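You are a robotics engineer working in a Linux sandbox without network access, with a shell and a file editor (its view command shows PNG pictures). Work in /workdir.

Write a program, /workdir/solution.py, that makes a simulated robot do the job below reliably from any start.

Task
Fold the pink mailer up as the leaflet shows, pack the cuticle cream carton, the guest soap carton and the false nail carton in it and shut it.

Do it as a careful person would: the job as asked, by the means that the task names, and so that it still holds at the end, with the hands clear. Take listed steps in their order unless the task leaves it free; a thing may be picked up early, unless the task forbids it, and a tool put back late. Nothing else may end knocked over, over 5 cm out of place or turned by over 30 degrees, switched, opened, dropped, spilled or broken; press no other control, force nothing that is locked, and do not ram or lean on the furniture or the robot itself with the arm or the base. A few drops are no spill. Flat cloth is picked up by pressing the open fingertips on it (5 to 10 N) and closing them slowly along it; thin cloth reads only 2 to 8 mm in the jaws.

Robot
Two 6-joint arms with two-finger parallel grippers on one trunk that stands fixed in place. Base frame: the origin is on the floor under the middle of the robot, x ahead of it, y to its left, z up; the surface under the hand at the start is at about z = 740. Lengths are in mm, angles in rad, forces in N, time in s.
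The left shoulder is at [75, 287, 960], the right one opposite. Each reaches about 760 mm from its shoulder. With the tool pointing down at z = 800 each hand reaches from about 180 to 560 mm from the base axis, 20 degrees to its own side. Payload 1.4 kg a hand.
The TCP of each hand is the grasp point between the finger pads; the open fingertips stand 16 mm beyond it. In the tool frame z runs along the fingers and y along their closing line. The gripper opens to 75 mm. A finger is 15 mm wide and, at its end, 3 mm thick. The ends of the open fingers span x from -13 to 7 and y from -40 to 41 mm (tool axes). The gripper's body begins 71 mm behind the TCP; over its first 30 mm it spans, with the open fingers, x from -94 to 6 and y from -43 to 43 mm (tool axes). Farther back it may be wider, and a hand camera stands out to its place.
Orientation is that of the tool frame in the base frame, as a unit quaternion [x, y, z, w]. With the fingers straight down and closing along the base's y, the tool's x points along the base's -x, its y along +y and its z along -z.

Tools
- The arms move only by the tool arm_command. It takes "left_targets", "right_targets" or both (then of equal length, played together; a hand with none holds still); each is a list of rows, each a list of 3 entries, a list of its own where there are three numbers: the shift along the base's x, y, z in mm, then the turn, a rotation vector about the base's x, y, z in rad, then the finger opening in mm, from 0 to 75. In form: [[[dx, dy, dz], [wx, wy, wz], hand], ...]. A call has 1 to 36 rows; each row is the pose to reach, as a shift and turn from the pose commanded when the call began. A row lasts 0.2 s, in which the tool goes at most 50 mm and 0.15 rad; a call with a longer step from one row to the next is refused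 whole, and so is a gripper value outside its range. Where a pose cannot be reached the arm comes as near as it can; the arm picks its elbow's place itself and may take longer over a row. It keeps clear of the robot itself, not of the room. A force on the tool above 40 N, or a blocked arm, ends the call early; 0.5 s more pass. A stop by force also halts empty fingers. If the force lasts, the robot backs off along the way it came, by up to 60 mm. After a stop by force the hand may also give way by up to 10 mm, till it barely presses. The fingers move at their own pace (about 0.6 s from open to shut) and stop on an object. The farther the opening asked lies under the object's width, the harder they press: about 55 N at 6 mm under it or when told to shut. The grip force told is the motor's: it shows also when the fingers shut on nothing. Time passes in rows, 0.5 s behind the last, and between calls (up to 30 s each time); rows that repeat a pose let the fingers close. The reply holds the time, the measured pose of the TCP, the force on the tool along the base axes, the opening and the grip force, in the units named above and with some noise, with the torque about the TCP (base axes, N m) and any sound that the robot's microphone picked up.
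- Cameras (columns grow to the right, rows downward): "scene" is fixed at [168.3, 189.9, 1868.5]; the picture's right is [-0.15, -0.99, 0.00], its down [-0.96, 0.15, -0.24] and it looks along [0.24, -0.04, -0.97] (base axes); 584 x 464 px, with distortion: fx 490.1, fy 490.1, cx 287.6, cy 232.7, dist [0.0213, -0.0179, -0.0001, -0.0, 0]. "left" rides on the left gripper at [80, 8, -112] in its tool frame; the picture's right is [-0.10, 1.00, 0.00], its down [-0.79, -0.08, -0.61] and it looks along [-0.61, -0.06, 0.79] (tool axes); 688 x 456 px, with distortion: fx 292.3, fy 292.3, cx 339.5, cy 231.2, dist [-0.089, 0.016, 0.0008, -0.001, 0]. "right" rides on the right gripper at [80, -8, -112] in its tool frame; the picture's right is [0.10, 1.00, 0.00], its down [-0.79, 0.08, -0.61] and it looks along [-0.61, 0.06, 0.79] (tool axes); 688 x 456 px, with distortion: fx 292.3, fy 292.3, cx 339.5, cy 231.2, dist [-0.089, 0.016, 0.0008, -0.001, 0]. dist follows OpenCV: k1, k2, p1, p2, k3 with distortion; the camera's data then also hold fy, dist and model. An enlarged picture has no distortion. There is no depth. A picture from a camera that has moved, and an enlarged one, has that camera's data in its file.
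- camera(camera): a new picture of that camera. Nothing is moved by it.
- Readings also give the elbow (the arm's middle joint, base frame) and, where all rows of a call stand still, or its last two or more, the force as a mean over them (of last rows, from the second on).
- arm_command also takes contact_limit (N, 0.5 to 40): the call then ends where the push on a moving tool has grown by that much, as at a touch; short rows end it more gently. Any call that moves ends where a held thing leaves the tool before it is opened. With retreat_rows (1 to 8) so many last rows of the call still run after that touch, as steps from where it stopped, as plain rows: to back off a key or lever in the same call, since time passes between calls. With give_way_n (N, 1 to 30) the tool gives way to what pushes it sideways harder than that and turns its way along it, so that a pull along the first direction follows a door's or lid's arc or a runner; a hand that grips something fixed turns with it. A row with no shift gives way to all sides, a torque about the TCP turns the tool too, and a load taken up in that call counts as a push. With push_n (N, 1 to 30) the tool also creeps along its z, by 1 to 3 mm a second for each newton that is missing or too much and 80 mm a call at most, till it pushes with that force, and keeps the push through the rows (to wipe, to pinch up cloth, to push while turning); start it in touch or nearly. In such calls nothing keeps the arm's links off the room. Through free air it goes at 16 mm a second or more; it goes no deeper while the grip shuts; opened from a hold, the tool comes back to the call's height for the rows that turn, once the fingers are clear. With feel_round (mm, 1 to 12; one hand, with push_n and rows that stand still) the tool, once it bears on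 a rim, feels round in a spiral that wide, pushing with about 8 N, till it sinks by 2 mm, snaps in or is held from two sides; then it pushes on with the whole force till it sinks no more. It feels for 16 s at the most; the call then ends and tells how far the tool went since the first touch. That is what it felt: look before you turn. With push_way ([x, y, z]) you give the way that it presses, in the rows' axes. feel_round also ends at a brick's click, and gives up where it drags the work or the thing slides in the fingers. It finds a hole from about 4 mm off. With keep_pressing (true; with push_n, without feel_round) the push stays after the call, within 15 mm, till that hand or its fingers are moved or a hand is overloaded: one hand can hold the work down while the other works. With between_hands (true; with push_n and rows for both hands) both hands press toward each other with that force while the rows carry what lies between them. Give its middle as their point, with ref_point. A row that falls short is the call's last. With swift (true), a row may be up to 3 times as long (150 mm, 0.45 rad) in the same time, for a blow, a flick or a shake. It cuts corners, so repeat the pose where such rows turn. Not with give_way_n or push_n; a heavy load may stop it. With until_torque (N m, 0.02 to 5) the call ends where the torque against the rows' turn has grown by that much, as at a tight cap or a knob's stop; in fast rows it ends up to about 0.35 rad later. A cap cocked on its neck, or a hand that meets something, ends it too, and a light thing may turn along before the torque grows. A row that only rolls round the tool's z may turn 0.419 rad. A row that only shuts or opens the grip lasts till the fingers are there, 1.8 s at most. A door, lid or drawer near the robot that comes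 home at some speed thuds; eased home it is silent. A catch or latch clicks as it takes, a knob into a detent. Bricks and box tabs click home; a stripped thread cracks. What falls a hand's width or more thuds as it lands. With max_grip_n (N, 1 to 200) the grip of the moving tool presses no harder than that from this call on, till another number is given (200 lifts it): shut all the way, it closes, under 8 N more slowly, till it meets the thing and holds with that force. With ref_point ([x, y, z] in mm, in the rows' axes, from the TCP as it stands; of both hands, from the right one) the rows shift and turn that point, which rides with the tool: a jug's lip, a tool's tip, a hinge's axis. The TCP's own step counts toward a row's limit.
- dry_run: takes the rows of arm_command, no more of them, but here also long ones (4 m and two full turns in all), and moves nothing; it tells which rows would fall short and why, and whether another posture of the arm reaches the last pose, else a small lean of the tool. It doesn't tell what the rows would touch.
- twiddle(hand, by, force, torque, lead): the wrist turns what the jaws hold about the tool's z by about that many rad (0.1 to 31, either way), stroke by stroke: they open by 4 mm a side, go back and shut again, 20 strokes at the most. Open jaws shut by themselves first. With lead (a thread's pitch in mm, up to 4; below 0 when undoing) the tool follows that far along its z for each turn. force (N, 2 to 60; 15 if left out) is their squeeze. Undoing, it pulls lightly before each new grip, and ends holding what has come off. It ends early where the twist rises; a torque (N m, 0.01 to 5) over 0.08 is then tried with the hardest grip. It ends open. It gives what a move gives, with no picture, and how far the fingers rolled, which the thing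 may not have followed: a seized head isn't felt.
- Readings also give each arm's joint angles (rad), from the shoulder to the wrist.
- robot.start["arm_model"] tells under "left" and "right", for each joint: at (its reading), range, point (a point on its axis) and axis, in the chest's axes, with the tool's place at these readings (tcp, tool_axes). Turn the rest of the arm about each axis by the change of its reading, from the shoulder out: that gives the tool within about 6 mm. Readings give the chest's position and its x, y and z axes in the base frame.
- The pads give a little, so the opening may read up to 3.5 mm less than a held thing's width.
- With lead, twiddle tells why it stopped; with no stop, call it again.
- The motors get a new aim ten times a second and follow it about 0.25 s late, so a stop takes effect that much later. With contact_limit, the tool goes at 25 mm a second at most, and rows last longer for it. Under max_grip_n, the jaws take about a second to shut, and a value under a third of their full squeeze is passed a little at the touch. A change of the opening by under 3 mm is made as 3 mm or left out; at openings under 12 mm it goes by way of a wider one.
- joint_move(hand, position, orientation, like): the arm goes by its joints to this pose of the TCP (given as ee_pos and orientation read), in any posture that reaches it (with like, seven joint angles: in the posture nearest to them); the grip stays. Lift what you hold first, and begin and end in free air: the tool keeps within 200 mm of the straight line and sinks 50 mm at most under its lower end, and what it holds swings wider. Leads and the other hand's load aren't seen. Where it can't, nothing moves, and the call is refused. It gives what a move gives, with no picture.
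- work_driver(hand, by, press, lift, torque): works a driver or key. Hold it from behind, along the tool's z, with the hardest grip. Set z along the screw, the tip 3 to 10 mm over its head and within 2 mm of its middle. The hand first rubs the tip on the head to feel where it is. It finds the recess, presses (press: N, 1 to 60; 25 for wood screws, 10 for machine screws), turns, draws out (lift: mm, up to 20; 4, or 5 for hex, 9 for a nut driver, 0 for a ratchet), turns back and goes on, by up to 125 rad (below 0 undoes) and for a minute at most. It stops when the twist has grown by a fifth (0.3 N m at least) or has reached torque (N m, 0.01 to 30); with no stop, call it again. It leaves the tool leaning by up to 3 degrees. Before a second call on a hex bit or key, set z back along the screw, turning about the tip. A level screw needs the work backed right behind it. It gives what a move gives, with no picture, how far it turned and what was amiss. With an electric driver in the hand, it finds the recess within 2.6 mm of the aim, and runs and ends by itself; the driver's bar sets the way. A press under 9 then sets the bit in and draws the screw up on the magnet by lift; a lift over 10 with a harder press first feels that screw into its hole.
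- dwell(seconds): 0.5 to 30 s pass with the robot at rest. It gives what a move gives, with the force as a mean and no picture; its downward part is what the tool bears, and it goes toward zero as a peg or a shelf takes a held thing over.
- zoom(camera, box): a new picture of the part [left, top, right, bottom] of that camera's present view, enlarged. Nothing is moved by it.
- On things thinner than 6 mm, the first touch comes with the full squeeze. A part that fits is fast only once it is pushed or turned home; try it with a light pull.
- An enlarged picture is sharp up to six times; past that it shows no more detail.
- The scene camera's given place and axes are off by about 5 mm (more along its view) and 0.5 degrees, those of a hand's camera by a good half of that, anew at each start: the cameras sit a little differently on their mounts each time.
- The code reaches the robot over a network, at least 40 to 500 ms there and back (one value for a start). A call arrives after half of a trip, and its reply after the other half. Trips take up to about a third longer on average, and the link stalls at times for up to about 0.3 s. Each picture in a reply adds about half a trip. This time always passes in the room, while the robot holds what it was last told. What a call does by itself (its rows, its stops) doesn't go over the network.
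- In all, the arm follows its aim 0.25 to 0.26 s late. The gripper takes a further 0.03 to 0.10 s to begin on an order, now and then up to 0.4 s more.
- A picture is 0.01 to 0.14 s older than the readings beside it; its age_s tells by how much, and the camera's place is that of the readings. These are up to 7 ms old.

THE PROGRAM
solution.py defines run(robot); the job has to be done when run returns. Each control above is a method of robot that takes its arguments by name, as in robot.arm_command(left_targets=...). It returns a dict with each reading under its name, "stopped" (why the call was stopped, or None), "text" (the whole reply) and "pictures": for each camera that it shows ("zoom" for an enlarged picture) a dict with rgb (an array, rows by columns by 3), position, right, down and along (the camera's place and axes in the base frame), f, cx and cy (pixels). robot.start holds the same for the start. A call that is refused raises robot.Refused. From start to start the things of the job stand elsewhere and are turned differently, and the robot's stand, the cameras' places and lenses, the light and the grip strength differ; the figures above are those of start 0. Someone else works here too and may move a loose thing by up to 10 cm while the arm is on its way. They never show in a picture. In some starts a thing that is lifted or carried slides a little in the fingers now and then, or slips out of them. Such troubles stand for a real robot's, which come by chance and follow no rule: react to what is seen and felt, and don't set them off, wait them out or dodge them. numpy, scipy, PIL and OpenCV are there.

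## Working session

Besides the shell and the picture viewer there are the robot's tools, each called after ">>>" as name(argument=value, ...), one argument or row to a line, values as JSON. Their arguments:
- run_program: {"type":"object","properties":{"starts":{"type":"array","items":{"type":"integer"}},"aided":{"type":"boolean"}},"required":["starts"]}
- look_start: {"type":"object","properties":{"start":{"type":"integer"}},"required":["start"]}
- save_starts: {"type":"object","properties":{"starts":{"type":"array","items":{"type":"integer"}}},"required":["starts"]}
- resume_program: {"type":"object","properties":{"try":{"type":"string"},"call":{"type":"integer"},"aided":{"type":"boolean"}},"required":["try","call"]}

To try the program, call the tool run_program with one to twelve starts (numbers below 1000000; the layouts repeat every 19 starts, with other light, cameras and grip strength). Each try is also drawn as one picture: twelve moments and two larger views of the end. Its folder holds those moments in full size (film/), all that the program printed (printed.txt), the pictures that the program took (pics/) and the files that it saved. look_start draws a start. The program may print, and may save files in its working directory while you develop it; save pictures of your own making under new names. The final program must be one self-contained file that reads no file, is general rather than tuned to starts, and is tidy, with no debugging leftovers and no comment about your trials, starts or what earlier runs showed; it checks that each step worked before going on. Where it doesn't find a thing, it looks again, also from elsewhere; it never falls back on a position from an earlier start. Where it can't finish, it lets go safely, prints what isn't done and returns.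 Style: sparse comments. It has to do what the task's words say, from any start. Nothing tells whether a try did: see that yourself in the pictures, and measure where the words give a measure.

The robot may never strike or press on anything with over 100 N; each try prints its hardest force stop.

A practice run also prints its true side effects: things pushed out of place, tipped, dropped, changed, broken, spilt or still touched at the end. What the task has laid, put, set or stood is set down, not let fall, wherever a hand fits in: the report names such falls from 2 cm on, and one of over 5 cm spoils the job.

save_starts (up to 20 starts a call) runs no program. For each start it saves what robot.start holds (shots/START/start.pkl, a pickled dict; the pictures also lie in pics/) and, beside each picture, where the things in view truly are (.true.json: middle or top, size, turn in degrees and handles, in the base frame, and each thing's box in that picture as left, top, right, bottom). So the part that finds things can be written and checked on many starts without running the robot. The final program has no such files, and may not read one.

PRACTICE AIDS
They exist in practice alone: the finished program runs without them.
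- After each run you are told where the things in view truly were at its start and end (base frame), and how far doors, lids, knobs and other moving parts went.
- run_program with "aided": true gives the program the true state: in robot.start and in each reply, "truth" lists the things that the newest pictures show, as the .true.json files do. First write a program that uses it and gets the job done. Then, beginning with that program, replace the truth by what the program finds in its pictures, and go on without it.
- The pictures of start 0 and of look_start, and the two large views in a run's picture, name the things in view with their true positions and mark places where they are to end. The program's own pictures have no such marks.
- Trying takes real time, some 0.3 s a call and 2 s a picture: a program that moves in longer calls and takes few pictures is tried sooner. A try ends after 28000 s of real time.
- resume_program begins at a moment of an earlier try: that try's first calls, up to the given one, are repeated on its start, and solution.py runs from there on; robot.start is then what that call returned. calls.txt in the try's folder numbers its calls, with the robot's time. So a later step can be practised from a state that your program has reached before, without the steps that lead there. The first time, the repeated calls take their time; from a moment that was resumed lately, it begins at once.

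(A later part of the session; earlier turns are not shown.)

```bash
cd /workdir; cat dev/c8_job.py
```

```text
class Job(Bench):
    """Each step names its next action from what was last seen, or None once it is done."""

    def __init__(self, robot):
        super().__init__(robot)
        self.steps = [('measuring the mailer', 'next_measure'),
                      ('standing up the back wall', 'next_back'),
                      ('standing up the front wall', 'next_front'),
                      ('folding the left side', 'next_side', 1),
                      ('folding the right side', 'next_side', -1),
                      *((f'packing the {carton.name}', 'next_pack', i) for i, carton in enumerate(self.cartons)),
                      ('folding the wings and shutting the lid', 'next_shut')]
        self.tries, self.attempt = {}, 0
        self.measured, self.locked, self.closed = False, set(), False

    def work(self):
        self.arms.swing({hand.arm: [hand.home] for hand in (self.left, self.right)})
        while self.steps:
            self.advance()

    def advance(self):
        _, choice, *arguments = self.steps[0]
        action = getattr(self, choice)(*arguments)
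        if not action:
            return self.steps.pop(0)
        self.attempt = self.tries[action] = self.tries.get(action, -1) + 1
        if self.attempt > 5:
            raise Failed(f'{action[0].__name__.replace("_", " ")} has failed six times')
        try:
            action[0](*action[1:])
        except Failed as trouble:
            print(f'Trying again: {trouble}.')
            self.recover()

    def clear(self):
        """Lets go of everything and takes both hands away."""
        for hand in sorted((self.left, self.right), key=lambda hand: hand.holding):
            for step in (hand.free if hand.holding else hand.back_out, hand.park):
                try:
                    step()
                except Failed:
                    hand.pinching = False

    def recover(self):
        self.clear()
        if self.measured:
            loose = [name for name in BLANK.index if self.spread(name)]
            self.doubt(12, **dict.fromkeys(loose, 15))
            for hand in (self.left, self.right):
                try:
                    self.survey(hand)
                    hand.park()
                except Failed:
                    self.clear()

    def next_measure(self):
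        return None if self.measured else (self.measure,)

    def measure(self):
        self.forget()
        if not self.find():
            raise Failed('the flat mailer cannot be found')
        self.find_cartons()
        self.calibrate(self.left, [((30, 0, 200), (0, 0, 0)), ((30, 30, 110), (-50, 10, 0)),
                                   ((20, 0, 100), (40, 10, 0)), ((30, -60, 80), (-20, 10, 30))])
        self.lay(self.flat_site(), 7, 3)
        self.calibrate(self.left, [((60, 0, 90), (0, 25, -25)), ((30, -60, 80), (-20, 10, 30)),
                                   ((-30, 0, 70), (-80, 0, 20)), ((0, 60, 70), (70, 0, -20)),
                                   ((80, 0, 70), (-10, 20, 0)), ((10, 70, 80), (-15, 25, -48)),
                                   ((100, 95, 55), (4, 13, -58)), ((135, 115, 45), (4, 13, -58))])
        self.calibrate(self.right, [((20, -150, 150), (60, 15, 0)), ((20, -90, 100), (30, 20, 25)),
                                    ((0, -80, 100), (100, 28, -20)), ((20, -20, 90), (70, 42, 0)),
                                    ((0, -120, 70), (0, 5, 30)), ((20, -60, 80), (135, 15, -38)),
                                    ((10, -90, 80), (15, 28, 50))])
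        self.freeze()
        self.measured = True

    def flat_site(self):
        return self.site(self.left, 351, 260, -15, 238)

    def hold_flap(self):
        self.lay(self.flat_site())
        self.right.hold(Pose((0, -187, BOARD), aimed(90, 35), 75), 24)
        self.fix(floor=0)

    def next_back(self):
        if self['back'] < 20:
            return (self.peel_front if self['front'] < 8 else self.tip_floor),
        if self['back'] < 83:
            return (self.swing_back if self['back'] < 58 else self.force_back),

    def peel_front(self):
        self.lay(self.flat_site(), 10)
        with self.folding(self.left, 6, dict(front=13)):
            peel(self.left, Arc((-51.5, 40), -X, 62.1), 1, (20, 36), 8, 10)

    def tip_floor(self):
        """Creases the back wall by lifting the floor against it, for the lid's far edge is out of reach."""
        self.lay(self.flat_site())
        self.right.hold(Pose((97, -55, BOARD), aimed(100, 42)), 24)
        self.expect(1, floor=self['back'])
        arc, down = Arc((51.5, -45), -X, 162, 380), Arc((51.5, -60), -X, 55)
        start = max(4.5, np.degrees(np.arcsin((self.on('front', -113.6, 0)[2] - BOARD / 2) / arc.radius)))
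        with self.folding(self.left, 10, dict(back=32, floor=0), 8, front=5, lid=1):
            sweep(self.left, arc, 1, start, 88, 22, ((0, 60), (3, 10)), ((20, 50), (75, 14)), 4 + self.attempt / 2, 12)
            self.left.move(self.left.goal.but(Y * 60 + UP * 50))
            self.left.park()
            self.right.leave(UP * 70)
            self.right.move(*(Pose(down.at(a, 0, 0), aimed(90, 40)) for a in (70, 45, 30, 15, 8)), speed=12)
            self.right.leave(UP * 40)

    def swing_back(self):
        self.hold_flap()
        with self.folding(self.left, 10, dict(back=68), lid=4, wingL=3, bearL=5, bearR=5):
            sweep(self.left, Arc((51.5, 100), X, 149, 280), -1, self['back'] + 0.6 * self['lid'], 142, 65,
                  ((30, 90), (0, 5)), ((40, 80), (75, 30)), 1.5, 20, 13)

    def force_back(self):
        """The fingertip bends the back wall over while the gripper's body bears the lid along."""
        def pose(angle, newtons):
            tip = arc.at(max(angle, 122), 0, 4)
            if angle < 122:
                tip[0] = max(51.5 + (tip[2] + up) / np.tan(np.radians(angle)) + half
                             for up, half in ((0, 4), (89, 54), (160, 48)))
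            return Pose(tip, aimed(90, -10), force=arc.way(angle + 90) * newtons)

        self.hold_flap()
        hand, arc, start = self.left, Arc((51.5, 15), X, 52), min(self['back'], 76)
        with self.folding(hand, 8, dict(back=90, bearL=-38, bearR=-38), 4, lid=3, wingL=2, flap=2):
            hand.approach(pose(start - 4, 0).but(Y * 170))
            hand.move(pose(start - 4, 0))
            hand.move(*(pose(a, 3 * ramp(a, start, 122)) for a in np.linspace(start, 122, 10)), speed=12)
            overbend(hand, pose, ((140, 8), (150, 14), (157, 18), (162, 20), (166, 20), (169, 20)))
            hand.leave(vec(10, 0, 50), vec(10, 180, 50), speed=35)

    def next_front(self):
        """Ears that stay bent back show that the wall has been over far enough to stand."""
        if self['front'] < 70 or self['fearL'] + self['fearR'] > -40:
            return (self.peel_front if self['front'] < 7 else self.force_front),

    def force_front(self):
        def pose(angle, newtons):
            return Pose(arc.at(angle, 9), arc.aimed(1, np.interp(angle, (90, 140), (12, 26))), 28, 1,
                        arc.way(angle + 90) * newtons)

        self.hold_flap()
        hand, arc = self.left, Arc((-51.5, -48), -X, 62.1, 300)
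        with self.folding(hand, 8, dict(front=88, fearL=-32, fearR=-32), 4, back=4, lid=2, flap=4):
            sweep(hand, arc, 1, self['front'], 100, 100, ((20, 90), (3, 12)), ((30, 70), (75, 28)), 3.9, 11)
            self.expect(6, front=97)
            self.doubt(6)
            self.observe([self.from_above()])
            hand.track([pose(a, 4.8) for a in np.linspace(100, 142, 8)], 12)
            overbend(hand, pose, ((150, 8), (156, 12), (160, 14), (163.5 + 2 * self.attempt, 14)))
            hand.leave(UP * 50 - X * 8)

    def steady(self, s, site=(355, 235, 15), lean=0):
        """Has one hand hold the mailer for work on a side; gives the other hand."""
        if s < 0:
            self.carry(self.site(self.right, *site, 238))
            return self.right
        self.lay(self.flat_site(), 30, 8)
        self.right.hold(Pose((-15, -54, BOARD), aimed(90, 39)), 27)
        self.right.move(self.right.goal.but(R=aimed(90, 39, lean)), speed=3)
        self.right.bear()
        self.doubt(back=3, front=1)
        return self.left

    def next_side(self, s):
        outer, top, inner = (self[name + SIDE[s]] for name in ('outer', 'top', 'inner'))
        if s in self.locked:
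            return None
        if outer > 8:
            return (self.lock_side if outer > 30 else self.raise_side), s
        for wall in ('back', 'front')[::s]:
            if self[wall[0] + 'ear' + SIDE[s]] < (79 if s > 0 else 74):
                return self.tuck_ear, s, wall
        if s > 0 and self['front'] < 85.5:
            return self.right_front,
        if s > 0 and self['back'] < 85.5:
            return self.right_back,
        peeled = self.tries.get((self.peel_side, s), -1) > self.tries.get((self.raise_side, s), -1)
        return (self.raise_side if peeled and inner + top > 5 else self.peel_side), s

    def tuck_ear(self, s, wall):
        """Pushes an ear in from behind, nearly flat against its wall, so that it springs back square."""
        ear, end = wall[0] + 'ear' + SIDE[s], 1 if wall == 'back' else -1

        def aim(angle):
            if wall == 'back':
                return rz(s * 30 * ramp(angle, 60, 150)) @ turn(-s * X, 56) @ aimed(0, 23)
            if s > 0:
                return aimed(90, -30, 13 * ramp(angle, 120, 165))
            return aimed(*vec(-30, 22, 48) + ramp(angle, 40, 150) * vec(13, -22, 12))

        def pose(angle, share):
            def at(z):
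                return self.on(ear, end * 71, s * (85 + np.interp(angle, (0, 40, 120, 160), (37, 33, 33, 36))), z,
                               **{wall: lean - 4 * ramp(angle, 100, 160), ear: angle})
            tip = at(-6.5)
            if angle < 0:
                tip[1] = s * max(s * tip[1], 108)
            return Pose(tip, aim(angle), force=(at(1) - at(0)) * 2.6 * share)

        hand = self.steady(s, (355, 235, 15) if wall == 'back' else (398, 225, 28), 11.5 * end)
        lean, start, out = min(self[wall], 89) - 2, min(self[ear] - 19, 10), s * Y * 40
        first = pose(start, 0).but(X * end * 16)
        with self.folding(hand, 12, {ear: 88}, 2, **{wall: 5}):
            hand.approach(first.but(out * 1.2 + UP * 30))
            hand.move(first.but(out * 0.8), first.but(out * 0.4), first, first, speed=15)
            hand.settle()
            hand.track([pose(a, ramp(a, start + 14, start + 28)) for a in (*np.linspace(start, 164, 22), 164, 164)], 8)
            hand.move(*(pose(a, ramp(a, 90, 170)) for a in np.linspace(164, 70, 8)), pose(70, 0).but(out * 1.5),
                      speed=10)

    def right_front(self):
        hand, first = self.steady(1), Pose((-85, 50, 52), aimed(90, -15))
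        with self.folding(hand, 4, dict(front=88), 1):
            hand.approach(first.but(UP * 40))
            hand.move(first, first)
            hand.settle()
            hand.track([first.but(X * (d + 1.5 * self.attempt), force=X) for d in (18, 23, 25.5, 25.5)], 6, 1, 10)
            hand.move(first, first.but(Y * 40 + UP * 30), speed=12)

    def right_back(self):
        hand, first = self.steady(1), Pose((98, 108, 105), aimed(0, 15, -40))
        with self.folding(hand, 4, dict(back=88), 1, lid=1, wingL=2):
            hand.approach(first.but(Y * 70 + UP * 40))
            hand.move(first, first)
            hand.settle()
            hand.track([first.but(-X * (d + 2.5 * self.attempt)) for d in (13, 20, 25, 25)], 6, 1, 10)
            hand.move(first.but(-X * 15), first.but(vec(-15, 70, 40)), speed=8)

    def peel_side(self, s):
        hand = self.steady(s)
        with self.folding(hand, 5, {'inner' + SIDE[s]: 9}, 2):
            peel(hand, Arc((-20 if s > 0 else -12, s * 153), s * Y, 65.4), s, (22, 31), 4, 8, 22 if s > 0 else 28)

    def raise_side(self, s):
        hand, names = self.steady(s), [name + SIDE[s] for name in ('outer', 'top', 'inner')]
        with self.folding(hand, 6, dict(zip(names, (41, 2, 11))), 2):
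            lift_side(hand, s, max(self[names[0]], 0), np.clip(self[names[1]] + self[names[2]], 6, 20))

    def lock_side(self, s):
        hand, names = self.steady(s), [name + SIDE[s] for name in ('outer', 'top', 'inner')]
        clicks = self.arms.clicks
        with self.folding(hand, 4, dict(zip(names, (90, 94, 86))), 2, front=2, back=2):
            if self[names[0]] < 80:
                roll_side(hand, s, *(self[name] for name in names))
                self.seen[[3 + BLANK.index[name] for name in names]] = 52, 45, 58
            else:
                hand.approach(side_pose(s, (80, 85), 0, 29, 0))
            seat_side(hand, s)
        if self[names[0]] > (78 if self.arms.clicks > clicks else 84 if self.attempt > 1 else 180):
            self.locked.add(s)
            self.fix(**dict(zip(names, (90, 94.5, 85.5))), **{end + 'ear' + SIDE[s]: 89.5 for end in 'fb'})

    def box_site(self):
        return self.site(self.right, 345, 145, -10, 115)

    def packed(self, carton):
        return (abs(self.local(carton.p)[:2]) < (44, 66)).all()

    def next_pack(self, i):
        return None if self.packed(self.cartons[i]) else (self.pack, i)

    def grasp(self, carton):
        """A pose with the open fingers astride a lying carton."""
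        tip = carton.p - UP * (carton.size[2] / 2 - 4.5)
        poses = [self.unplaced(Pose(tip, aimed(bearing(carton.R[:, 0]) + flip, ahead), carton.size[1:].max() + 16))
                 for ahead in (20, 12, 4) for flip in (0, 180)]
        for pose in poses:
            placed = self.right.placed(pose)
            if self.right.reaches(pose, pose.but(UP * 45)) and Room(self.right).gaps(
                    self.right.arm.joints(placed), pose.grip)[[0, 2]].min() > -3:
                return self.unplaced(placed).resting()
        raise Failed(f'the {carton.name} cannot be grasped where it lies')

    def pick(self, carton):
        """Takes the carton up; gives its place and axes in the tool frame."""
        hand = self.right
        for again in range(4):
            hand.go(self.grasp(carton).but(UP * 45))
            hand.settle()
            before = carton.p
            if not carton.locate(self.view('right')) and again < 2:
                self.seek(carton)
            elif norm(carton.p - before) < 15:
                break
        else:
            raise Failed(f'the {carton.name} does not stay in its place')
        pose = self.grasp(carton)
        hand.move(pose.but(UP * 25), pose.but(UP * 25))
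        hand.settle()
        hand.move(pose, pose, speed=10)
        hand.move(*[pose.but(grip=0)] * 8, max_grip_n=10)
        if abs(hand.arm.opening - carton.size[2]) < abs(hand.arm.opening - carton.size[1]):
            carton.size[1:] = carton.size[:0:-1].copy()
        if abs(hand.arm.opening + 1 - carton.size[1]) > 5:
            raise Failed(f'the grasp has missed the {carton.name}')
        at = hand.arm.now()
        hand.move(pose.but(UP * 40, grip=0), speed=20)
        along = unit(np.cross(at.R[:, 1], UP))
        axes = np.c_[along, at.R[:, 1], np.cross(along, at.R[:, 1])]
        return (carton.p - at.tip) @ at.R * (1, 0, 1), at.R.T @ axes

    def pack(self, i):
        hand, carton = self.right, self.cartons[i]
        if self.off(self.box_site(), 25, 8):
            self.carry(self.box_site())
        self.left.park()
        try:
            p, R = self.pick(carton)
            spot = Pose((-4, 0, 85), aimed(90, 20))
            hand.go(spot, load=True)
            hand.settle()
            view, at = self.look(hand)[0], hand.arm.now()
            carton.p, carton.R = at.tip + at.R @ p, at.R @ R
            if hand.arm.opening < 10 or not carton.follow(view, held=True):
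                raise Failed(f'the {carton.name} has slipped out')
            self.set_down(carton, spot, (carton.p - at.tip) @ at.R, at.R.T @ carton.R)
            if i == 0:
                self.shove(carton)
        except Failed:
            self.put_back(carton)
            raise
        hand.go(Pose((-25, -30, 150), aimed(90, 12), 40))
        view = self.look(hand)[0]
        if not carton.follow(view) and not carton.locate(view):
            self.seek(carton)

    def set_down(self, carton, spot, p, R):
        """Lowers the held carton onto the floor at a spot, or onto what lies there."""
        corners = carton.corners(spot.R @ p, spot.R @ R)
        low, high = corners.min(0), corners.max(0)
        ground = BOARD
        for other in self.cartons:
            box = self.local(other.corners())
            gap = abs(box.mean(0) - spot.tip) - (np.ptp(box, axis=0) + high - low) / 2
            if other is not carton and gap[:2].max() < -4:
                ground = max(ground, box[:, 2].max())
        middle = (low + high) / 2
        down = spot.but(tip=(*(spot.tip - middle)[:2], ground + max(0.5 - low[2], 4)))
        hand = self.right
        hand.move(*[down.but(UP * (73 - ground))] * 2)
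        hand.move(down.but(UP * 40), *[down.but(UP * 16)] * 2, speed=12)
        hand.settle()
        hand.move(down, down, speed=4)
        carton.p = self.point(vec(*spot.tip[:2], ground + carton.size[2] / 2))
        carton.R = rz(self.place[2] + 90)
        down = down.but(grip=carton.size[1] + 6)
        hand.move(*[down] * 4, down.but(UP * 30), speed=10)

    def shove(self, carton):
        """Slides a carton against the back wall, where the fingers cannot set it down."""
        hand, half = self.right, carton.size[1] / 2
        first = Pose((-15 - half, 0, BOARD + 7), aimed(90, 25, 8))
        last = Pose((44 - 2 * half, 0, BOARD + 7), aimed(90, 25, -14))
        hand.move(*[hand.goal.but(grip=0)] * 2, first.but(UP * 25), first, speed=10)
        hand.track([first.toward(last, share) for share in (0.3, 0.6, 0.85, 1, 1)], 8, 1)
        hand.move(last.but(vec(-12, 0, 10)), Pose((-4, 0, 80), aimed(90, 25)), speed=20)
        carton.p = self.point(vec(49 - half, 0, BOARD + carton.size[2] / 2))

    def put_back(self, carton):
        """After a failed move, lowers a carton that is still held before letting go, and looks for it."""
        hand = self.right
        if hand.arm.goal.grip == 0 and hand.arm.opening > 10:
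            at = hand.now().but(grip=0)
            try:
                hand.move(at.but(tip=(*at.tip[:2], 6)), speed=5, contact_limit=8)
            except Blocked:
                pass
            hand.move(*[hand.now().but(grip=hand.arm.opening + 8)] * 4)
        hand.leave(UP * 70)
        hand.arm.trail = []
        self.seek(carton)

    def next_shut(self):
        if self['lid'] > 72:
            return None if self.closed else (self.press_lid,)
        if self['lid'] > 15:
            return self.shut,
        if self['wingR'] < 82:
            return self.fold_wing, -1
        if self['flap'] < 35:
            return self.fold_flap,
        return (self.fold_wing, 1) if self['wingL'] < 82 else (self.shut,)

    def hold_box(self, s):
        """Has one hand hold the box where it leaves the lid to the other; gives that one."""
        if s < 0 or self.off(self.box_site(), 25, 8):
            self.carry(self.box_site())
        if s > 0 and not self.right.pinching:
            self.left.park()
            self.right.pinch(Pose((-51.5, -5, 24), aimed(90, 25, 2), 22), 30, (0, 6))
            self.right.move(self.right.now().but(grip=0, force=(2, 0, -20)))
        return self.left if s > 0 else self.right

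    def fold_wing(self, s):
        """Forks a wing, folds it and pinches it flat against the lid, so that it springs back square."""
        hand, wing, R = self.hold_box(s), 'wing' + SIDE[s], aimed(90, -47 if s > 0 else 66)

        def pose(angle):
            def at(z):
                give = (14 if s > 0 else 6) * np.interp(angle, (-10, 25, 70, 120), (0, 1, 1, 0))
                return self.on(wing, 160.7, s * 111, z, lid=self['lid'] + give, **{wing: angle})
            return Pose(at(-4.5), R, 38, 1, (at(1) - at(0)) * 4 * ramp(angle, 0, 25))

        out = s * Y * 50
        with self.folding(hand, 10, {wing: 90}, 2, lid=5):
            hand.approach(pose(-25).but(out * 1.5 + UP * 30))
            hand.move(pose(-25).but(out), pose(-25), pose(-25), speed=15)
            hand.settle()
            for start, end in ((-10, 60), (70, 135)):
                hand.track([pose(a) for a in np.linspace(start, end, 8)], 8)
            flat = Pose(self.on('lid', 160.7, s * 45, 2), R)
            hand.move(flat.but(grip=24), *[flat] * 5, speed=5, max_grip_n=15)
            hand.move(flat.but(grip=22), flat.but(out * 0.3 - X * 8, grip=36), flat.but(out * 1.1 - X * 8, grip=38),
                      flat.but(out * 2.4, grip=38), speed=8)

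    def fold_flap(self):
        """Pinches the tuck flap from the side and rolls it forward; the lid leans back as it does."""
        hand = self.hold_box(-1)

        def pose(angle, lid, grip=0, back=0, push=0.0):
            R = turn(-Y, angle + lid) @ aimed(90, 30)
            tip = self.on('flap', 246.2, -30, 0, flap=angle, lid=lid) - R[:, 2] * back
            return Pose(tip, R, grip, 0, vec(4, 0, -1) * push)

        with self.folding(hand, 8, dict(flap=59, lid=-16), 2, wingR=3):
            hand.approach(pose(self['flap'], self['lid'], 50, 45).but(-Y * 40))
            start = vec(self['flap'], self['lid'])
            hand.move(pose(*start, 50, 45), pose(*start, 50), *[pose(*start)] * 7, speed=15, max_grip_n=25)
            hand.track([pose(a, lid, push=ramp(a, 0, 40)) for a, lid in np.linspace(start, (112, -40), 13)[1:]], 10, 3)
            hand.move(*(pose(a, lid, push=a > 70) for a, lid in np.linspace((112, -40), (62, -18), 6)),
                      *[pose(62, -18, 40)] * 3, pose(62, -18, 40, 50), speed=15)

    def shut(self):
        """With one finger on the flap and one on the lid, leads flap and wings in and presses the lid down."""
        def fork(lid, flap, share=1.0, gap=0):
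            def at(panel, x, z):
                return self.on(panel, x, -10, z, lid=lid, flap=flap)
            R = turn(-Y, 34 * ramp(lid, 20, 70)) @ aimed(90, 34)
            tip, normal = at('flap', 244.2, -1.4 - 3 * ramp(flap + lid, 125, 90)), at('lid', 190, 1) - at('lid', 190, 0)
            grip = (tip - at('lid', 190, -1.4 - gap)) @ normal / (R[:, 1] @ normal)
            push = 2.8 * normal * (gap == 0) + 3 * (at('flap', 230, 1) - at('flap', 230, 0))
            return Pose(tip, R, min(grip, 75), 1, share * push)

        def press(lid, newtons):
            def at(z):
                return self.on('lid', 184.2, -10, z, lid=lid)
            return Pose(at(-2.4), turn(-Y, 30 * ramp(lid, 76, 66)) @ aimed(90, 34), 38 + 14 * ramp(lid, 66, 72), -1,
                        (at(1) - at(0)) * newtons)

        if self.off(self.box_site(), 25, 8) and self['lid'] < 15:
            self.carry(self.box_site())
        self.left.hold(Pose((-5, 86, 66), aimed(0, 12, -33)), 22)
        hand, lid, flap = self.right, self['lid'], self['flap']
        first = fork(lid, flap, 0, 8)
        with self.folding(hand, 4, dict(lid=90, flap=90), flap=10):
            hand.approach(first.but(-first.R[:, 2] * 35))
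            hand.move(first, speed=10)
            hand.track([fork(lid + k * max(-lid, 0), flap + k * (112 - flap), k, 4) for k in np.linspace(0.15, 1, 6)], 8)
            way = (10, 115), (20, 116), (30, 117), (40, 118), (50, 118), (57, 118), (62, 117), (66, 115)
            for part in (way[:3], way[3:6], way[6:]):
                hand.track([fork(*angles) for angles in part if angles[0] > lid], 8, 1)
            hand.move(press(67, 3), press(72, 3), press(76, 3), speed=5)
            hand.move(press(82, 3).resting(), press(88, 4).resting(), speed=5)
            hand.move(press(91, 10), press(91, 10), speed=5)
            self.leave_lid()
            self.seen[[3 + BLANK.index[name] for name in ('lid', 'flap')]] = 30, 60

    def press_lid(self):
        with self.folding(self.right, 4, dict(lid=90)):
            self.right.hold(Pose((-25, -10, 72), aimed(90, 25)), 12 + 2 * self.attempt)
            self.leave_lid()

    def leave_lid(self):
        """The height of the fingertip that presses the lid tells whether that is home."""
        self.closed = self.right.now().tip[2] < 68
        self.right.leave(UP * 10, vec(0, -100, 60), speed=8)
        self.left.park()


def run(robot):
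    job = Job(robot)
    try:
        job.work()
    except Failed as trouble:
        print(f'Stopped: {trouble}. Not done: {"; ".join(step[0] for step in job.steps)}.')
    job.clear()
```

```bash
cd /workdir; cat dev/c3_world.py dev/c4_room.py dev/c5_carton.py
```

```text
class World:
    """What is known of the mailer and of the cameras' errors, as one Gaussian estimate."""

    SLOTS = {'place': slice(0, 3), 'angles': slice(3, 20), 'scene': slice(20, 26),
             'left': slice(26, 47), 'right': slice(47, 68)}

    def __init__(self, robot):
        self.arms = Arms(robot)
        self.whites = {camera: white_of(picture) for camera, picture in robot.start['pictures'].items()}
        self.overview = View(robot.start['pictures']['scene'], self.whites['scene'])
        self.x = np.zeros(68)
        self.place, self.angles = self.x[self.SLOTS['place']], self.x[self.SLOTS['angles']]
        for arm in self.arms.both:
            arm.error = self.x[self.SLOTS[arm.name]]
        self.forget()

    def forget(self):
        self.x[:] = 0
        self.C = np.diag(np.r_[np.zeros(20), np.radians([0.5] * 3), [6] * 3, Arm.SPREAD, Arm.SPREAD] ** 2)
        self.seen = self.x[:20].copy()
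        self.jitter = np.r_[np.radians([0.12] * 3), [0.5] * 3]

    def freeze(self):
        """Ends the calibration; what it has missed counts as noise from here on."""
        self.C[20:], self.C[:, 20:] = 0, 0
        self.jitter = self.jitter * 2
        for arm in self.arms.both:
            arm.narrow()

    def __getitem__(self, name):
        return self.angles[BLANK.index[name]]

    def spread(self, name):
        return np.sqrt(np.diag(self.C)[3 + BLANK.index[name]])

    def point(self, p):
        """From the mailer's axes, z above the table, to the base frame."""
        return vec(*self.place[:2], TABLE) + rz(self.place[2]) @ p

    def local(self, p):
        return (p - vec(*self.place[:2], TABLE)) @ rz(self.place[2])

    def frames(self, state=None):
        state = self.x[:20] if state is None else state
        R, t = BLANK.frames(state[3:])
        return rz(state[2]) @ R, t @ rz(state[2]).T + (state[0], state[1], TABLE)

    def on(self, panel, x, y, z=0.0, **angles):
        """A point of a panel, given as it lies flat, in the mailer's axes with some hinges at other angles."""
        R, t = BLANK.frames([angles.get(name, self[name]) for name in BLANK.index])
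        return R[BLANK.index[panel]] @ (x, y, z) + t[BLANK.index[panel]]

    def expect(self, spread, **angles):
        for name, angle in angles.items():
            self.angles[BLANK.index[name]] = angle
        self.doubt(**dict.fromkeys(angles, spread))

    def doubt(self, mm=0.0, **angles):
        """Forgets what a push may have changed."""
        self.C[range(3), range(3)] += vec(mm, mm, mm / 2) ** 2
        for name, spread in angles.items():
            i = 3 + BLANK.index[name]
            self.C[i, i] += spread ** 2

    def fix(self, **angles):
        """Sets hinges that can no longer move."""
        for name, angle in angles.items():
            i = 3 + BLANK.index[name]
            self.x[i] = self.seen[i] = angle
            self.C[i], self.C[:, i] = 0, 0

    def view(self, camera, centre=None, radius=0):
        """A new picture; of the scene camera, an enlarged one round a point if that is given."""
        if centre is None:
            picture = self.arms.call('camera', camera=camera)['pictures'][camera]
        else:
            whole = self.overview
            half = np.minimum(whole.f[0] * radius / norm(centre - whole.p) * vec(1.26, 1), whole.size / 2)
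            middle = np.clip(whole.project(centre), half, whole.size - half)
            box = [int(v) for v in (*middle - half, *middle + half)]
            picture = self.arms.call('zoom', camera=camera, box=box)['pictures']['zoom']
        view = View(picture, self.whites[camera])
        view.camera, view.told = camera, (view.p, view.R)
        self.aim(view)
        view.hide(*self.obstructions(camera))
        return view

    def obstructions(self, camera):
        """Balls for the arms that a camera does not ride on."""
        balls = []
        for arm in self.arms.both:
            if arm.name != camera:
                _, _, (_, shoulder, elbow, wrist, *_), axes = arm.chain.fk(arm.q)
                crook = elbow + np.cross(unit(wrist - elbow), axes[2]) * 55
                balls += [spheres(arm, arm.q, arm.opening),
                          (np.r_[np.linspace(shoulder, elbow, 8), np.linspace(crook, wrist, 8)], np.full(16, 55))]
        return map(np.concatenate, zip(*balls))

    def aim(self, view, jitter=np.zeros(6)):
        """Puts the view's camera where it truly is; gives the twists of the errors behind that."""
        twists = np.zeros((len(self.x) + 6, 6))
        slot = self.SLOTS[view.camera]
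        if view.camera == 'scene':
            p, R = view.told[0] + self.x[slot][3:], rv(self.x[slot][:3]) @ view.told[1]
            about = vec(*self.place[:2], TABLE)
            twists[slot] = np.block([[np.eye(3), np.cross(p, np.eye(3))], [np.zeros((3, 3)), np.eye(3)]])
        else:
            arm = getattr(self.arms, view.camera)
            p, R = arm.eye(*view.told)
            twists[slot], about = arm.twists(p, R), arm.p
        twists[-6:] = np.block([[np.eye(3), np.cross(about, np.eye(3))], [np.zeros((3, 3)), np.eye(3)]])
        view.p, view.R = about + rv(jitter[:3]) @ (p - about) + jitter[3:], rv(jitter[:3]) @ R
        return twists

    def search(self, views):
        """Tries out the values of whatever is in doubt and keeps those that explain the pictures best."""
        state, prior = self.x[:20], self.x[:20].copy()
        spread = np.sqrt(np.diag(self.C)[:20]) + 1e-3
        steps = np.diag(np.r_[3, 3, 1.5, [4] * 17])
        loose = [i for i in range(20) if spread[i] > 0.7 * steps[i, i]]

        def scan(step, counts):
            tried = [s for s in state + np.outer(counts, step) if (abs(s[3:] - 35) < 100).all()] or [state]
            scores = vec(*(sum(view.agreement(*self.frames(s)) for view in views)
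                           - 1.5 * np.log1p(((s - prior) / spread) ** 2).sum() for s in tried))
            state[:] = tried[scores.argmax()]
            odds = np.exp(scores - scores.max())
            return np.sqrt(odds @ (tried - state) ** 2 / odds.sum())

        def sweep(i, reach):
            n = int(np.ceil(min(reach * spread[i], 140) / steps[i, i]))
            return scan(steps[i], range(-n, n + 1))[i]

        change = np.r_[0, 0, 0, (self.seen - prior)[3:]]
        if abs(change).max() > 8:
            scan(change, np.linspace(0, 1, int(abs(change).max() / 6) + 2))
        for i in loose:
            sweep(i, 3)
        for i, j in enumerate(BLANK.parent[1:], 1):
            if i + 3 in loose and j + 3 in loose and BLANK.axis[i] @ BLANK.axis[j]:
                scan(steps[j + 3] - steps[i + 3] * (BLANK.axis[i] @ BLANK.axis[j]), range(-3, 4))
        for i in loose:
            left = np.hypot(sweep(i, 2), 0.8 * steps[i, i])
            scan(steps[i] / 3, (-1, 0, 1))
            if left < spread[i]:
                self.C[i], self.C[:, i] = 0, 0
                self.C[i, i] = left ** 2

    def slopes(self, view, twists, R, t, own, points, across):
        """How far each edge point moves across its edge in the picture for each unknown."""
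        uv = view.project(points)
        pull = np.stack([((view.project(points + step) - uv) * across).sum(1) for step in np.eye(3)], 1)
        wrench = np.c_[np.cross(points, pull), pull]
        J = -wrench @ twists.T
        axes = np.radians(np.r_[[UP], np.einsum('nij,nj->ni', R, BLANK.axis)])
        pivots = np.r_[t[:1], np.einsum('nij,nj->ni', R, BLANK.pivot) + t]
        J[:, :2] = pull[:, :2]
        J[:, 2:20] = wrench @ np.c_[axes, np.cross(pivots, axes)].T
        J[:, 3:20] *= BLANK.chain[own]
        return J

    def fit(self, views):
        """Moves the estimate onto the edges seen; gives for each panel how many were predicted and how many found."""
        n, count = len(self.x), len(views)
        prior = np.r_[self.x, np.zeros(6 * count)]
        C0 = np.diag(np.r_[np.zeros(n), np.tile(self.jitter, count) ** 2])
        C0[:n, :n] = self.C
        x = prior
        for shrink in (1, 0.7, 0.45, 0.3, 0.2, 0.1, 0, 0):
            R, t = self.frames()
            parts = []
            for k, view in enumerate(views):
                slot = slice(n + 6 * k, n + 6 * k + 6)
                twists = self.aim(view, x[slot])
                *rim, plain = view.rim(R, t)
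                own, points, uv, across, _ = (v[plain] for v in rim)
                if len(own):
                    J = np.pad(self.slopes(view, twists, R, t, own, points, across), ((0, 0), (0, 6 * count - 6)))
                    J[:, n:] = np.roll(J[:, n:], 6 * k, 1)
                    reach = np.clip(3 * shrink * np.sqrt((J @ C0 * J).sum(1)), 3, 40)
                    parts.append((own, J, reach, view.edges(uv, across, reach.max())))
            if not parts:
                return np.zeros((2, len(R)))
            own, J, reach, miss = map(np.concatenate, zip(*parts))
            found = abs(miss) < reach
            J, left, scale = J[found], miss[found], reach[found] / 5
            target = left + J @ (x - prior)
            for _ in range(4):
                weight = 1 / (1 + (left / scale) ** 2) / (1.5 * scale) ** 2
                C = np.linalg.solve(np.eye(len(x)) + C0 @ (J.T * weight) @ J, C0)
                x = prior + C @ (J.T @ (weight * target))
                left = target - J @ (x - prior)
            self.x[:] = x[:n]
        free = np.diag(self.C) > 0
        self.C = (C + C.T)[:n, :n] / 2 * np.outer(free, free)
        return [np.bincount(panel, minlength=len(R)) for panel in (own, own[found][abs(left) < 1.3])]

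    def observe(self, views, search=True):
        """Takes the pictures in, unless the mailer in them is too unlike the estimate.

        Where a panel's edges are missing, it is looked for farther afield.
        """
        def state():
            return self.x.copy(), self.C.copy(), [(view.p, view.R) for view in views]

        def restore(x, C, eyes):
            self.x[:], self.C = x, C.copy()
            for view, eye in zip(views, eyes):
                view.p, view.R = eye

        before = best = state()
        most, astray = 0, []
        for _ in range(2):
            self.doubt(**{name: 12 if i in astray else 3 * (BLANK.parent[i] != 0) for name, i in BLANK.index.items()
                          if self.spread(name) and BLANK.chain[astray, i].any()})
            if search:
                self.search(views)
            predicted, found = self.fit(views)
            if found.sum() > max(0.45 * (predicted.sum() + 10), most + 4):
                most, best = found.sum(), state()
            restore(*before)
            astray = np.flatnonzero((found < 0.35 * predicted - 2) & (np.diag(self.C)[3:20] > 0))
            if not (search and len(astray)):
                break
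        restore(*best)
        if most:
            self.seen = self.x[:20].copy()
        return most > 0

    def find(self):
        """Looks for the mailer, folded as far as it is, anywhere on the table."""
        view, cell = self.view('scene'), 4.0
        x, y = np.meshgrid(np.arange(-200, 1100, cell), np.arange(-700, 1000, cell))
        uv = view.project(np.stack([x, y, np.full_like(x, TABLE)], -1))
        evidence = view.sample(view.evidence, uv / 2) * np.float32(view.inside(uv))
        centre, span = (self.place[:2], 76) if self.place.any() else (vec(380, 200), 180)
        best = []
        for yaw in self.place[2] + np.arange(-span, span, 4):
            R, t = self.frames(np.r_[centre, yaw, self.angles])
            rays = BLANK.corners @ R.transpose(0, 2, 1) + t[:, None] - view.p
            shadow = (view.p + rays * (TABLE - view.p[2]) / rays[..., 2:])[..., :2] - centre
            shape = np.zeros((161, 161), np.float32)
            for poly in np.int32(shadow / cell + 80.5):
                cv2.fillConvexPoly(shape, poly, 1)
            _, score, _, (i, j) = cv2.minMaxLoc(cv2.matchTemplate(evidence, shape, cv2.TM_CCORR))
            best.append((score, score / shape.sum(), x[j + 80, i + 80], y[j + 80, i + 80], yaw))
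        _, share, *place = max(best)
        if share < 0.3:
            return False
        self.place[:] = place
        self.C[:3], self.C[:, :3] = 0, 0
        self.doubt(8)
        return self.observe([self.view('scene', self.point(vec(50, 0, 30)), 300)])


def spheres(arm, q, grip, load=False):
    """Centres and radii of balls that stand for a hand, its camera and its forearm."""
    balls = [(x, s * (grip / 2 + 1.5 + 0.2 * d), 18 - d, 1.5 + 0.2 * d)
             for d in range(0, 63, 9) for s in (1, -1)
             for x in np.linspace(5 - 0.2 * d, 6 + 0.2 * d - np.interp(d, (0, 17, 35, 53, 62), (10, 27, 42, 69, 98)),
                                  2 + d // 20)]
    balls += [(x, y, z, 8) for x in np.linspace(-87, -1, 6) for y in np.linspace(-45, 45, 6) for z in (-78, -94)]
    balls += [(-44, 0, z, 35) for z in (-110, -140, -170)]
    balls += [(81, 0, -118, 34), (40, 0, -137, 18), (10, 0, -137, 18)]
    if load:
        balls += [(x, 0, 10 + x * 0.45, 22) for x in (-28, 0, 28)]
    balls = np.array(balls)
    p, R = arm.true(q)
    joints = arm.chain.fk(q)[2]
    links = np.r_[np.linspace(joints[2], joints[3], 6), joints[4:5]]
    return np.r_[p + balls[:, :3] @ R.T, links], np.r_[balls[:, 3], [40] * 5, 54, 47]


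class Room:
    """Finds ways for a hand past the mailer, the table with the cartons, the trunk and the other arm."""

    MARGIN = vec(16, 25, 10, 18)

    def __init__(self, hand, load=False):
        self.bench, self.arm, self.load = hand.bench, hand.arm, load
        self.frames = self.bench.frames()
        other = hand.other.arm
        self.other = spheres(other, other.q, other.opening)
        self.cartons = [carton.p[:2] for carton in self.bench.cartons if carton.p is not None]

    def gaps(self, q, grip):
        points, radii = spheres(self.arm, q, grip, self.load)
        R, t = self.frames
        flat = (points - t[:, None]) @ R
        mailer = np.hypot(np.maximum(BLANK.beside(flat), 0), flat[..., 2]).min(0)
        ground = TABLE + np.interp(cdist(points[:, :2], self.cartons).min(1), (50, 110), (23, 0)) if self.cartons else TABLE
        trunk = np.max([points[:, 0] - 168, points[:, 2] - 865, abs(points[:, 1]) - 260], axis=0)
        other = (cdist(points, self.other[0]) - self.other[1]).min(1)
        return (np.array([mailer, points[:, 2] - ground, trunk, other]) - radii).min(1)

    def stations(self, pose):
        away = heading(bearing(pose.tip - self.bench.point(X * 30)))
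        side = Y * np.sign(self.arm.chain.foot[1])
        front = -heading(self.bench.place[2])
        for shift in (UP * 45, pose.R[:, 2] * -60, UP * 100, UP * 170, away * 50 + UP * 20, away * 100 + UP * 60,
                      away * 170 + UP * 90, side * 90 + UP * 70, side * 180 + UP * 90, side * 260 + UP * 120,
                      front * 50 + UP * 80, front * 60 + side * 110 + UP * 110):
            yield self.arm.leaned(pose.but(shift, force=(0, 0, 0)))

    def way(self, goal):
        """The shortest clear chain of even joint moves to the goal."""
        arm = self.arm
        if not arm.reaches(goal, slack=0.01):
            raise Failed(f'the {arm.name} hand cannot reach {goal.tip.round()}')
        ends = [arm.goal, goal]
        home = Pose(arm.chain.foot * (1, 1.3, 0) + (280, 0, TABLE + 170), aimed())
        poses = ends + [pose.but(grip=goal.grip, finger=goal.finger, squeeze=goal.squeeze)
                        for pose in (*self.stations(arm.goal), *self.stations(goal), home) if arm.reaches(pose)]
        joints = np.array([arm.joints(pose) for pose in poses])
        length = norm((joints[:, None] - joints) * (2, 2, 2, 1, 1, 0.5)) + 0.1
        at_ends = [(pose.tcp, self.gaps(q, pose.grip) - 2) for pose, q in zip(ends, joints)]

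        def clear(i, j, margin):
            for share in np.random.default_rng(0).permutation(np.linspace(0, 1, int(length[i, j] * 14) + 3)):
                q = joints[i] + share * (joints[j] - joints[i])
                tcp = arm.true(q)[0]
                need = np.min([margin] + [gaps + 0.15 * norm(tcp - p) for p, gaps in at_ends], axis=0)
                if (self.gaps(q, poses[i].grip + share * (poses[j].grip - poses[i].grip)) < need).any():
                    return False
            return True

        for margin in (self.MARGIN, self.MARGIN / 3):
            queue, done = [(0, 0, [0])], set()
            while queue:
                _, cost, way = heapq.heappop(queue)
                last = way[-1]
                if last in done or last and not clear(way[-2], last, margin):
                    continue
                if last == 1:
                    return [poses[i] for i in way[1:]]
                done.add(last)
                for i in set(range(len(poses))) - done:
                    heapq.heappush(queue, (cost + length[last, i] + length[i, 1], cost + length[last, i], way + [i]))
        raise Failed(f'the {arm.name} hand finds no clear way')


class Carton:
    """A carton and its place in the base frame; its x runs along its length."""

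    FOOT = TABLE + 3.5

    def __init__(self, name, colour, size):
        self.name, self.colour, self.size = name, colour, vec(*size)
        self.p, self.R = None, np.eye(3)

    def corners(self, p=None, R=None):
        p, R = (self.p, self.R) if p is None else (p, R)
        return p + (np.array(list(product((-0.5, 0.5), repeat=3))) * self.size) @ R.T

    def blobs(self, view):
        """Outlines of the patches of its colour, with their parts that are pale from glare or dark from shade."""
        sure, tint = (cv2.morphologyEx(np.uint8(masks[self.colour]), cv2.MORPH_OPEN, np.ones((2, 2)))
                      for masks in (view.colours, view.tints))
        labels = cv2.connectedComponents(tint)[1]
        mask = cv2.morphologyEx(np.uint8(np.isin(labels, labels[sure > 0])), cv2.MORPH_CLOSE, np.ones((5, 5)))
        hulls = map(cv2.convexHull, cv2.findContours(mask, cv2.RETR_EXTERNAL, cv2.CHAIN_APPROX_SIMPLE)[0])
        return [hull for hull in hulls if cv2.contourArea(hull) > 40]

    def shape(self, view, p, R):
        hull = cv2.convexHull(np.int32(view.project(self.corners(p, R)) * 8))
        return cv2.fillConvexPoly(np.zeros(view.light.shape, np.uint8), hull, 1, shift=3)

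    def match(self, view, blobs, posed, steps, starts=((0, 0, 0),)):
        """The best of the poses posed(a, b, c), and how alike that and the blobs are."""
        colour = np.zeros(view.light.shape, np.uint8)
        cv2.fillPoly(colour, blobs, 1)
        weights = np.float32(np.select([colour > 0, view.robot > 0, view.colours['pink']], [1, 0, -0.35], -1))

        def score(x):
            return float(np.vdot(weights, self.shape(view, *posed(*x))))

        best, x = max((score(x), x) for x in starts)
        for scale in (1, 0.5, 0.25, 0.12):
            for _ in range(12):
                tried = max((score(y), tuple(y)) for y in x + scale * np.r_[np.diag(steps), -np.diag(steps)])
                if tried[0] <= best + 2:
                    break
                best, x = tried
        return best / max(colour.sum(), 0.5 * self.shape(view, *posed(*x)).sum(), 1), *posed(*x)

    def locate(self, view, foot=FOOT):
        """Finds the carton lying anywhere in the picture."""
        found = []
        for blob in self.blobs(view):
            p = view.lift(vec(*cv2.minAreaRect(blob)[0]), foot + self.size[2] / 2)
            area = cv2.contourArea(blob) * (norm(p - view.p) / view.f[0]) ** 2
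            if 120 < p[0] < 680 and abs(p[1]) < 460 and 350 < area < 7000:
                share, p, R = self.match(view, [blob], lambda x, y, a: (p + (x, y, 0), rz(a)), (5, 5, 8),
                                         [(0, 0, a) for a in range(0, 180, 15)])
                if share > 0.55:
                    found.append((share - (0 if self.p is None else norm(p - self.p) / 1000), p, R))
        if found:
            _, self.p, self.R = max(found, key=lambda f: f[0])
        return bool(found)

    def follow(self, view, held=False):
        """Finds the carton near where it is thought to be: lying, or between the fingers."""
        def posed(a, b, angle):
            if held:
                return self.p + self.R @ (a, 0, b), self.R @ turn(Y, angle)
            return self.p + (a, b, 0), rz(angle) @ self.R

        shape = self.shape(view, self.p, self.R)
        blobs = [blob for blob in self.blobs(view) if (cv2.fillConvexPoly(0 * shape, blob, 1) & shape).any()]
        share, p, R = self.match(view, blobs, posed, (3, 3, 3))
        if share > 0.6:
            self.p, self.R = p, R
        return share > 0.6
```

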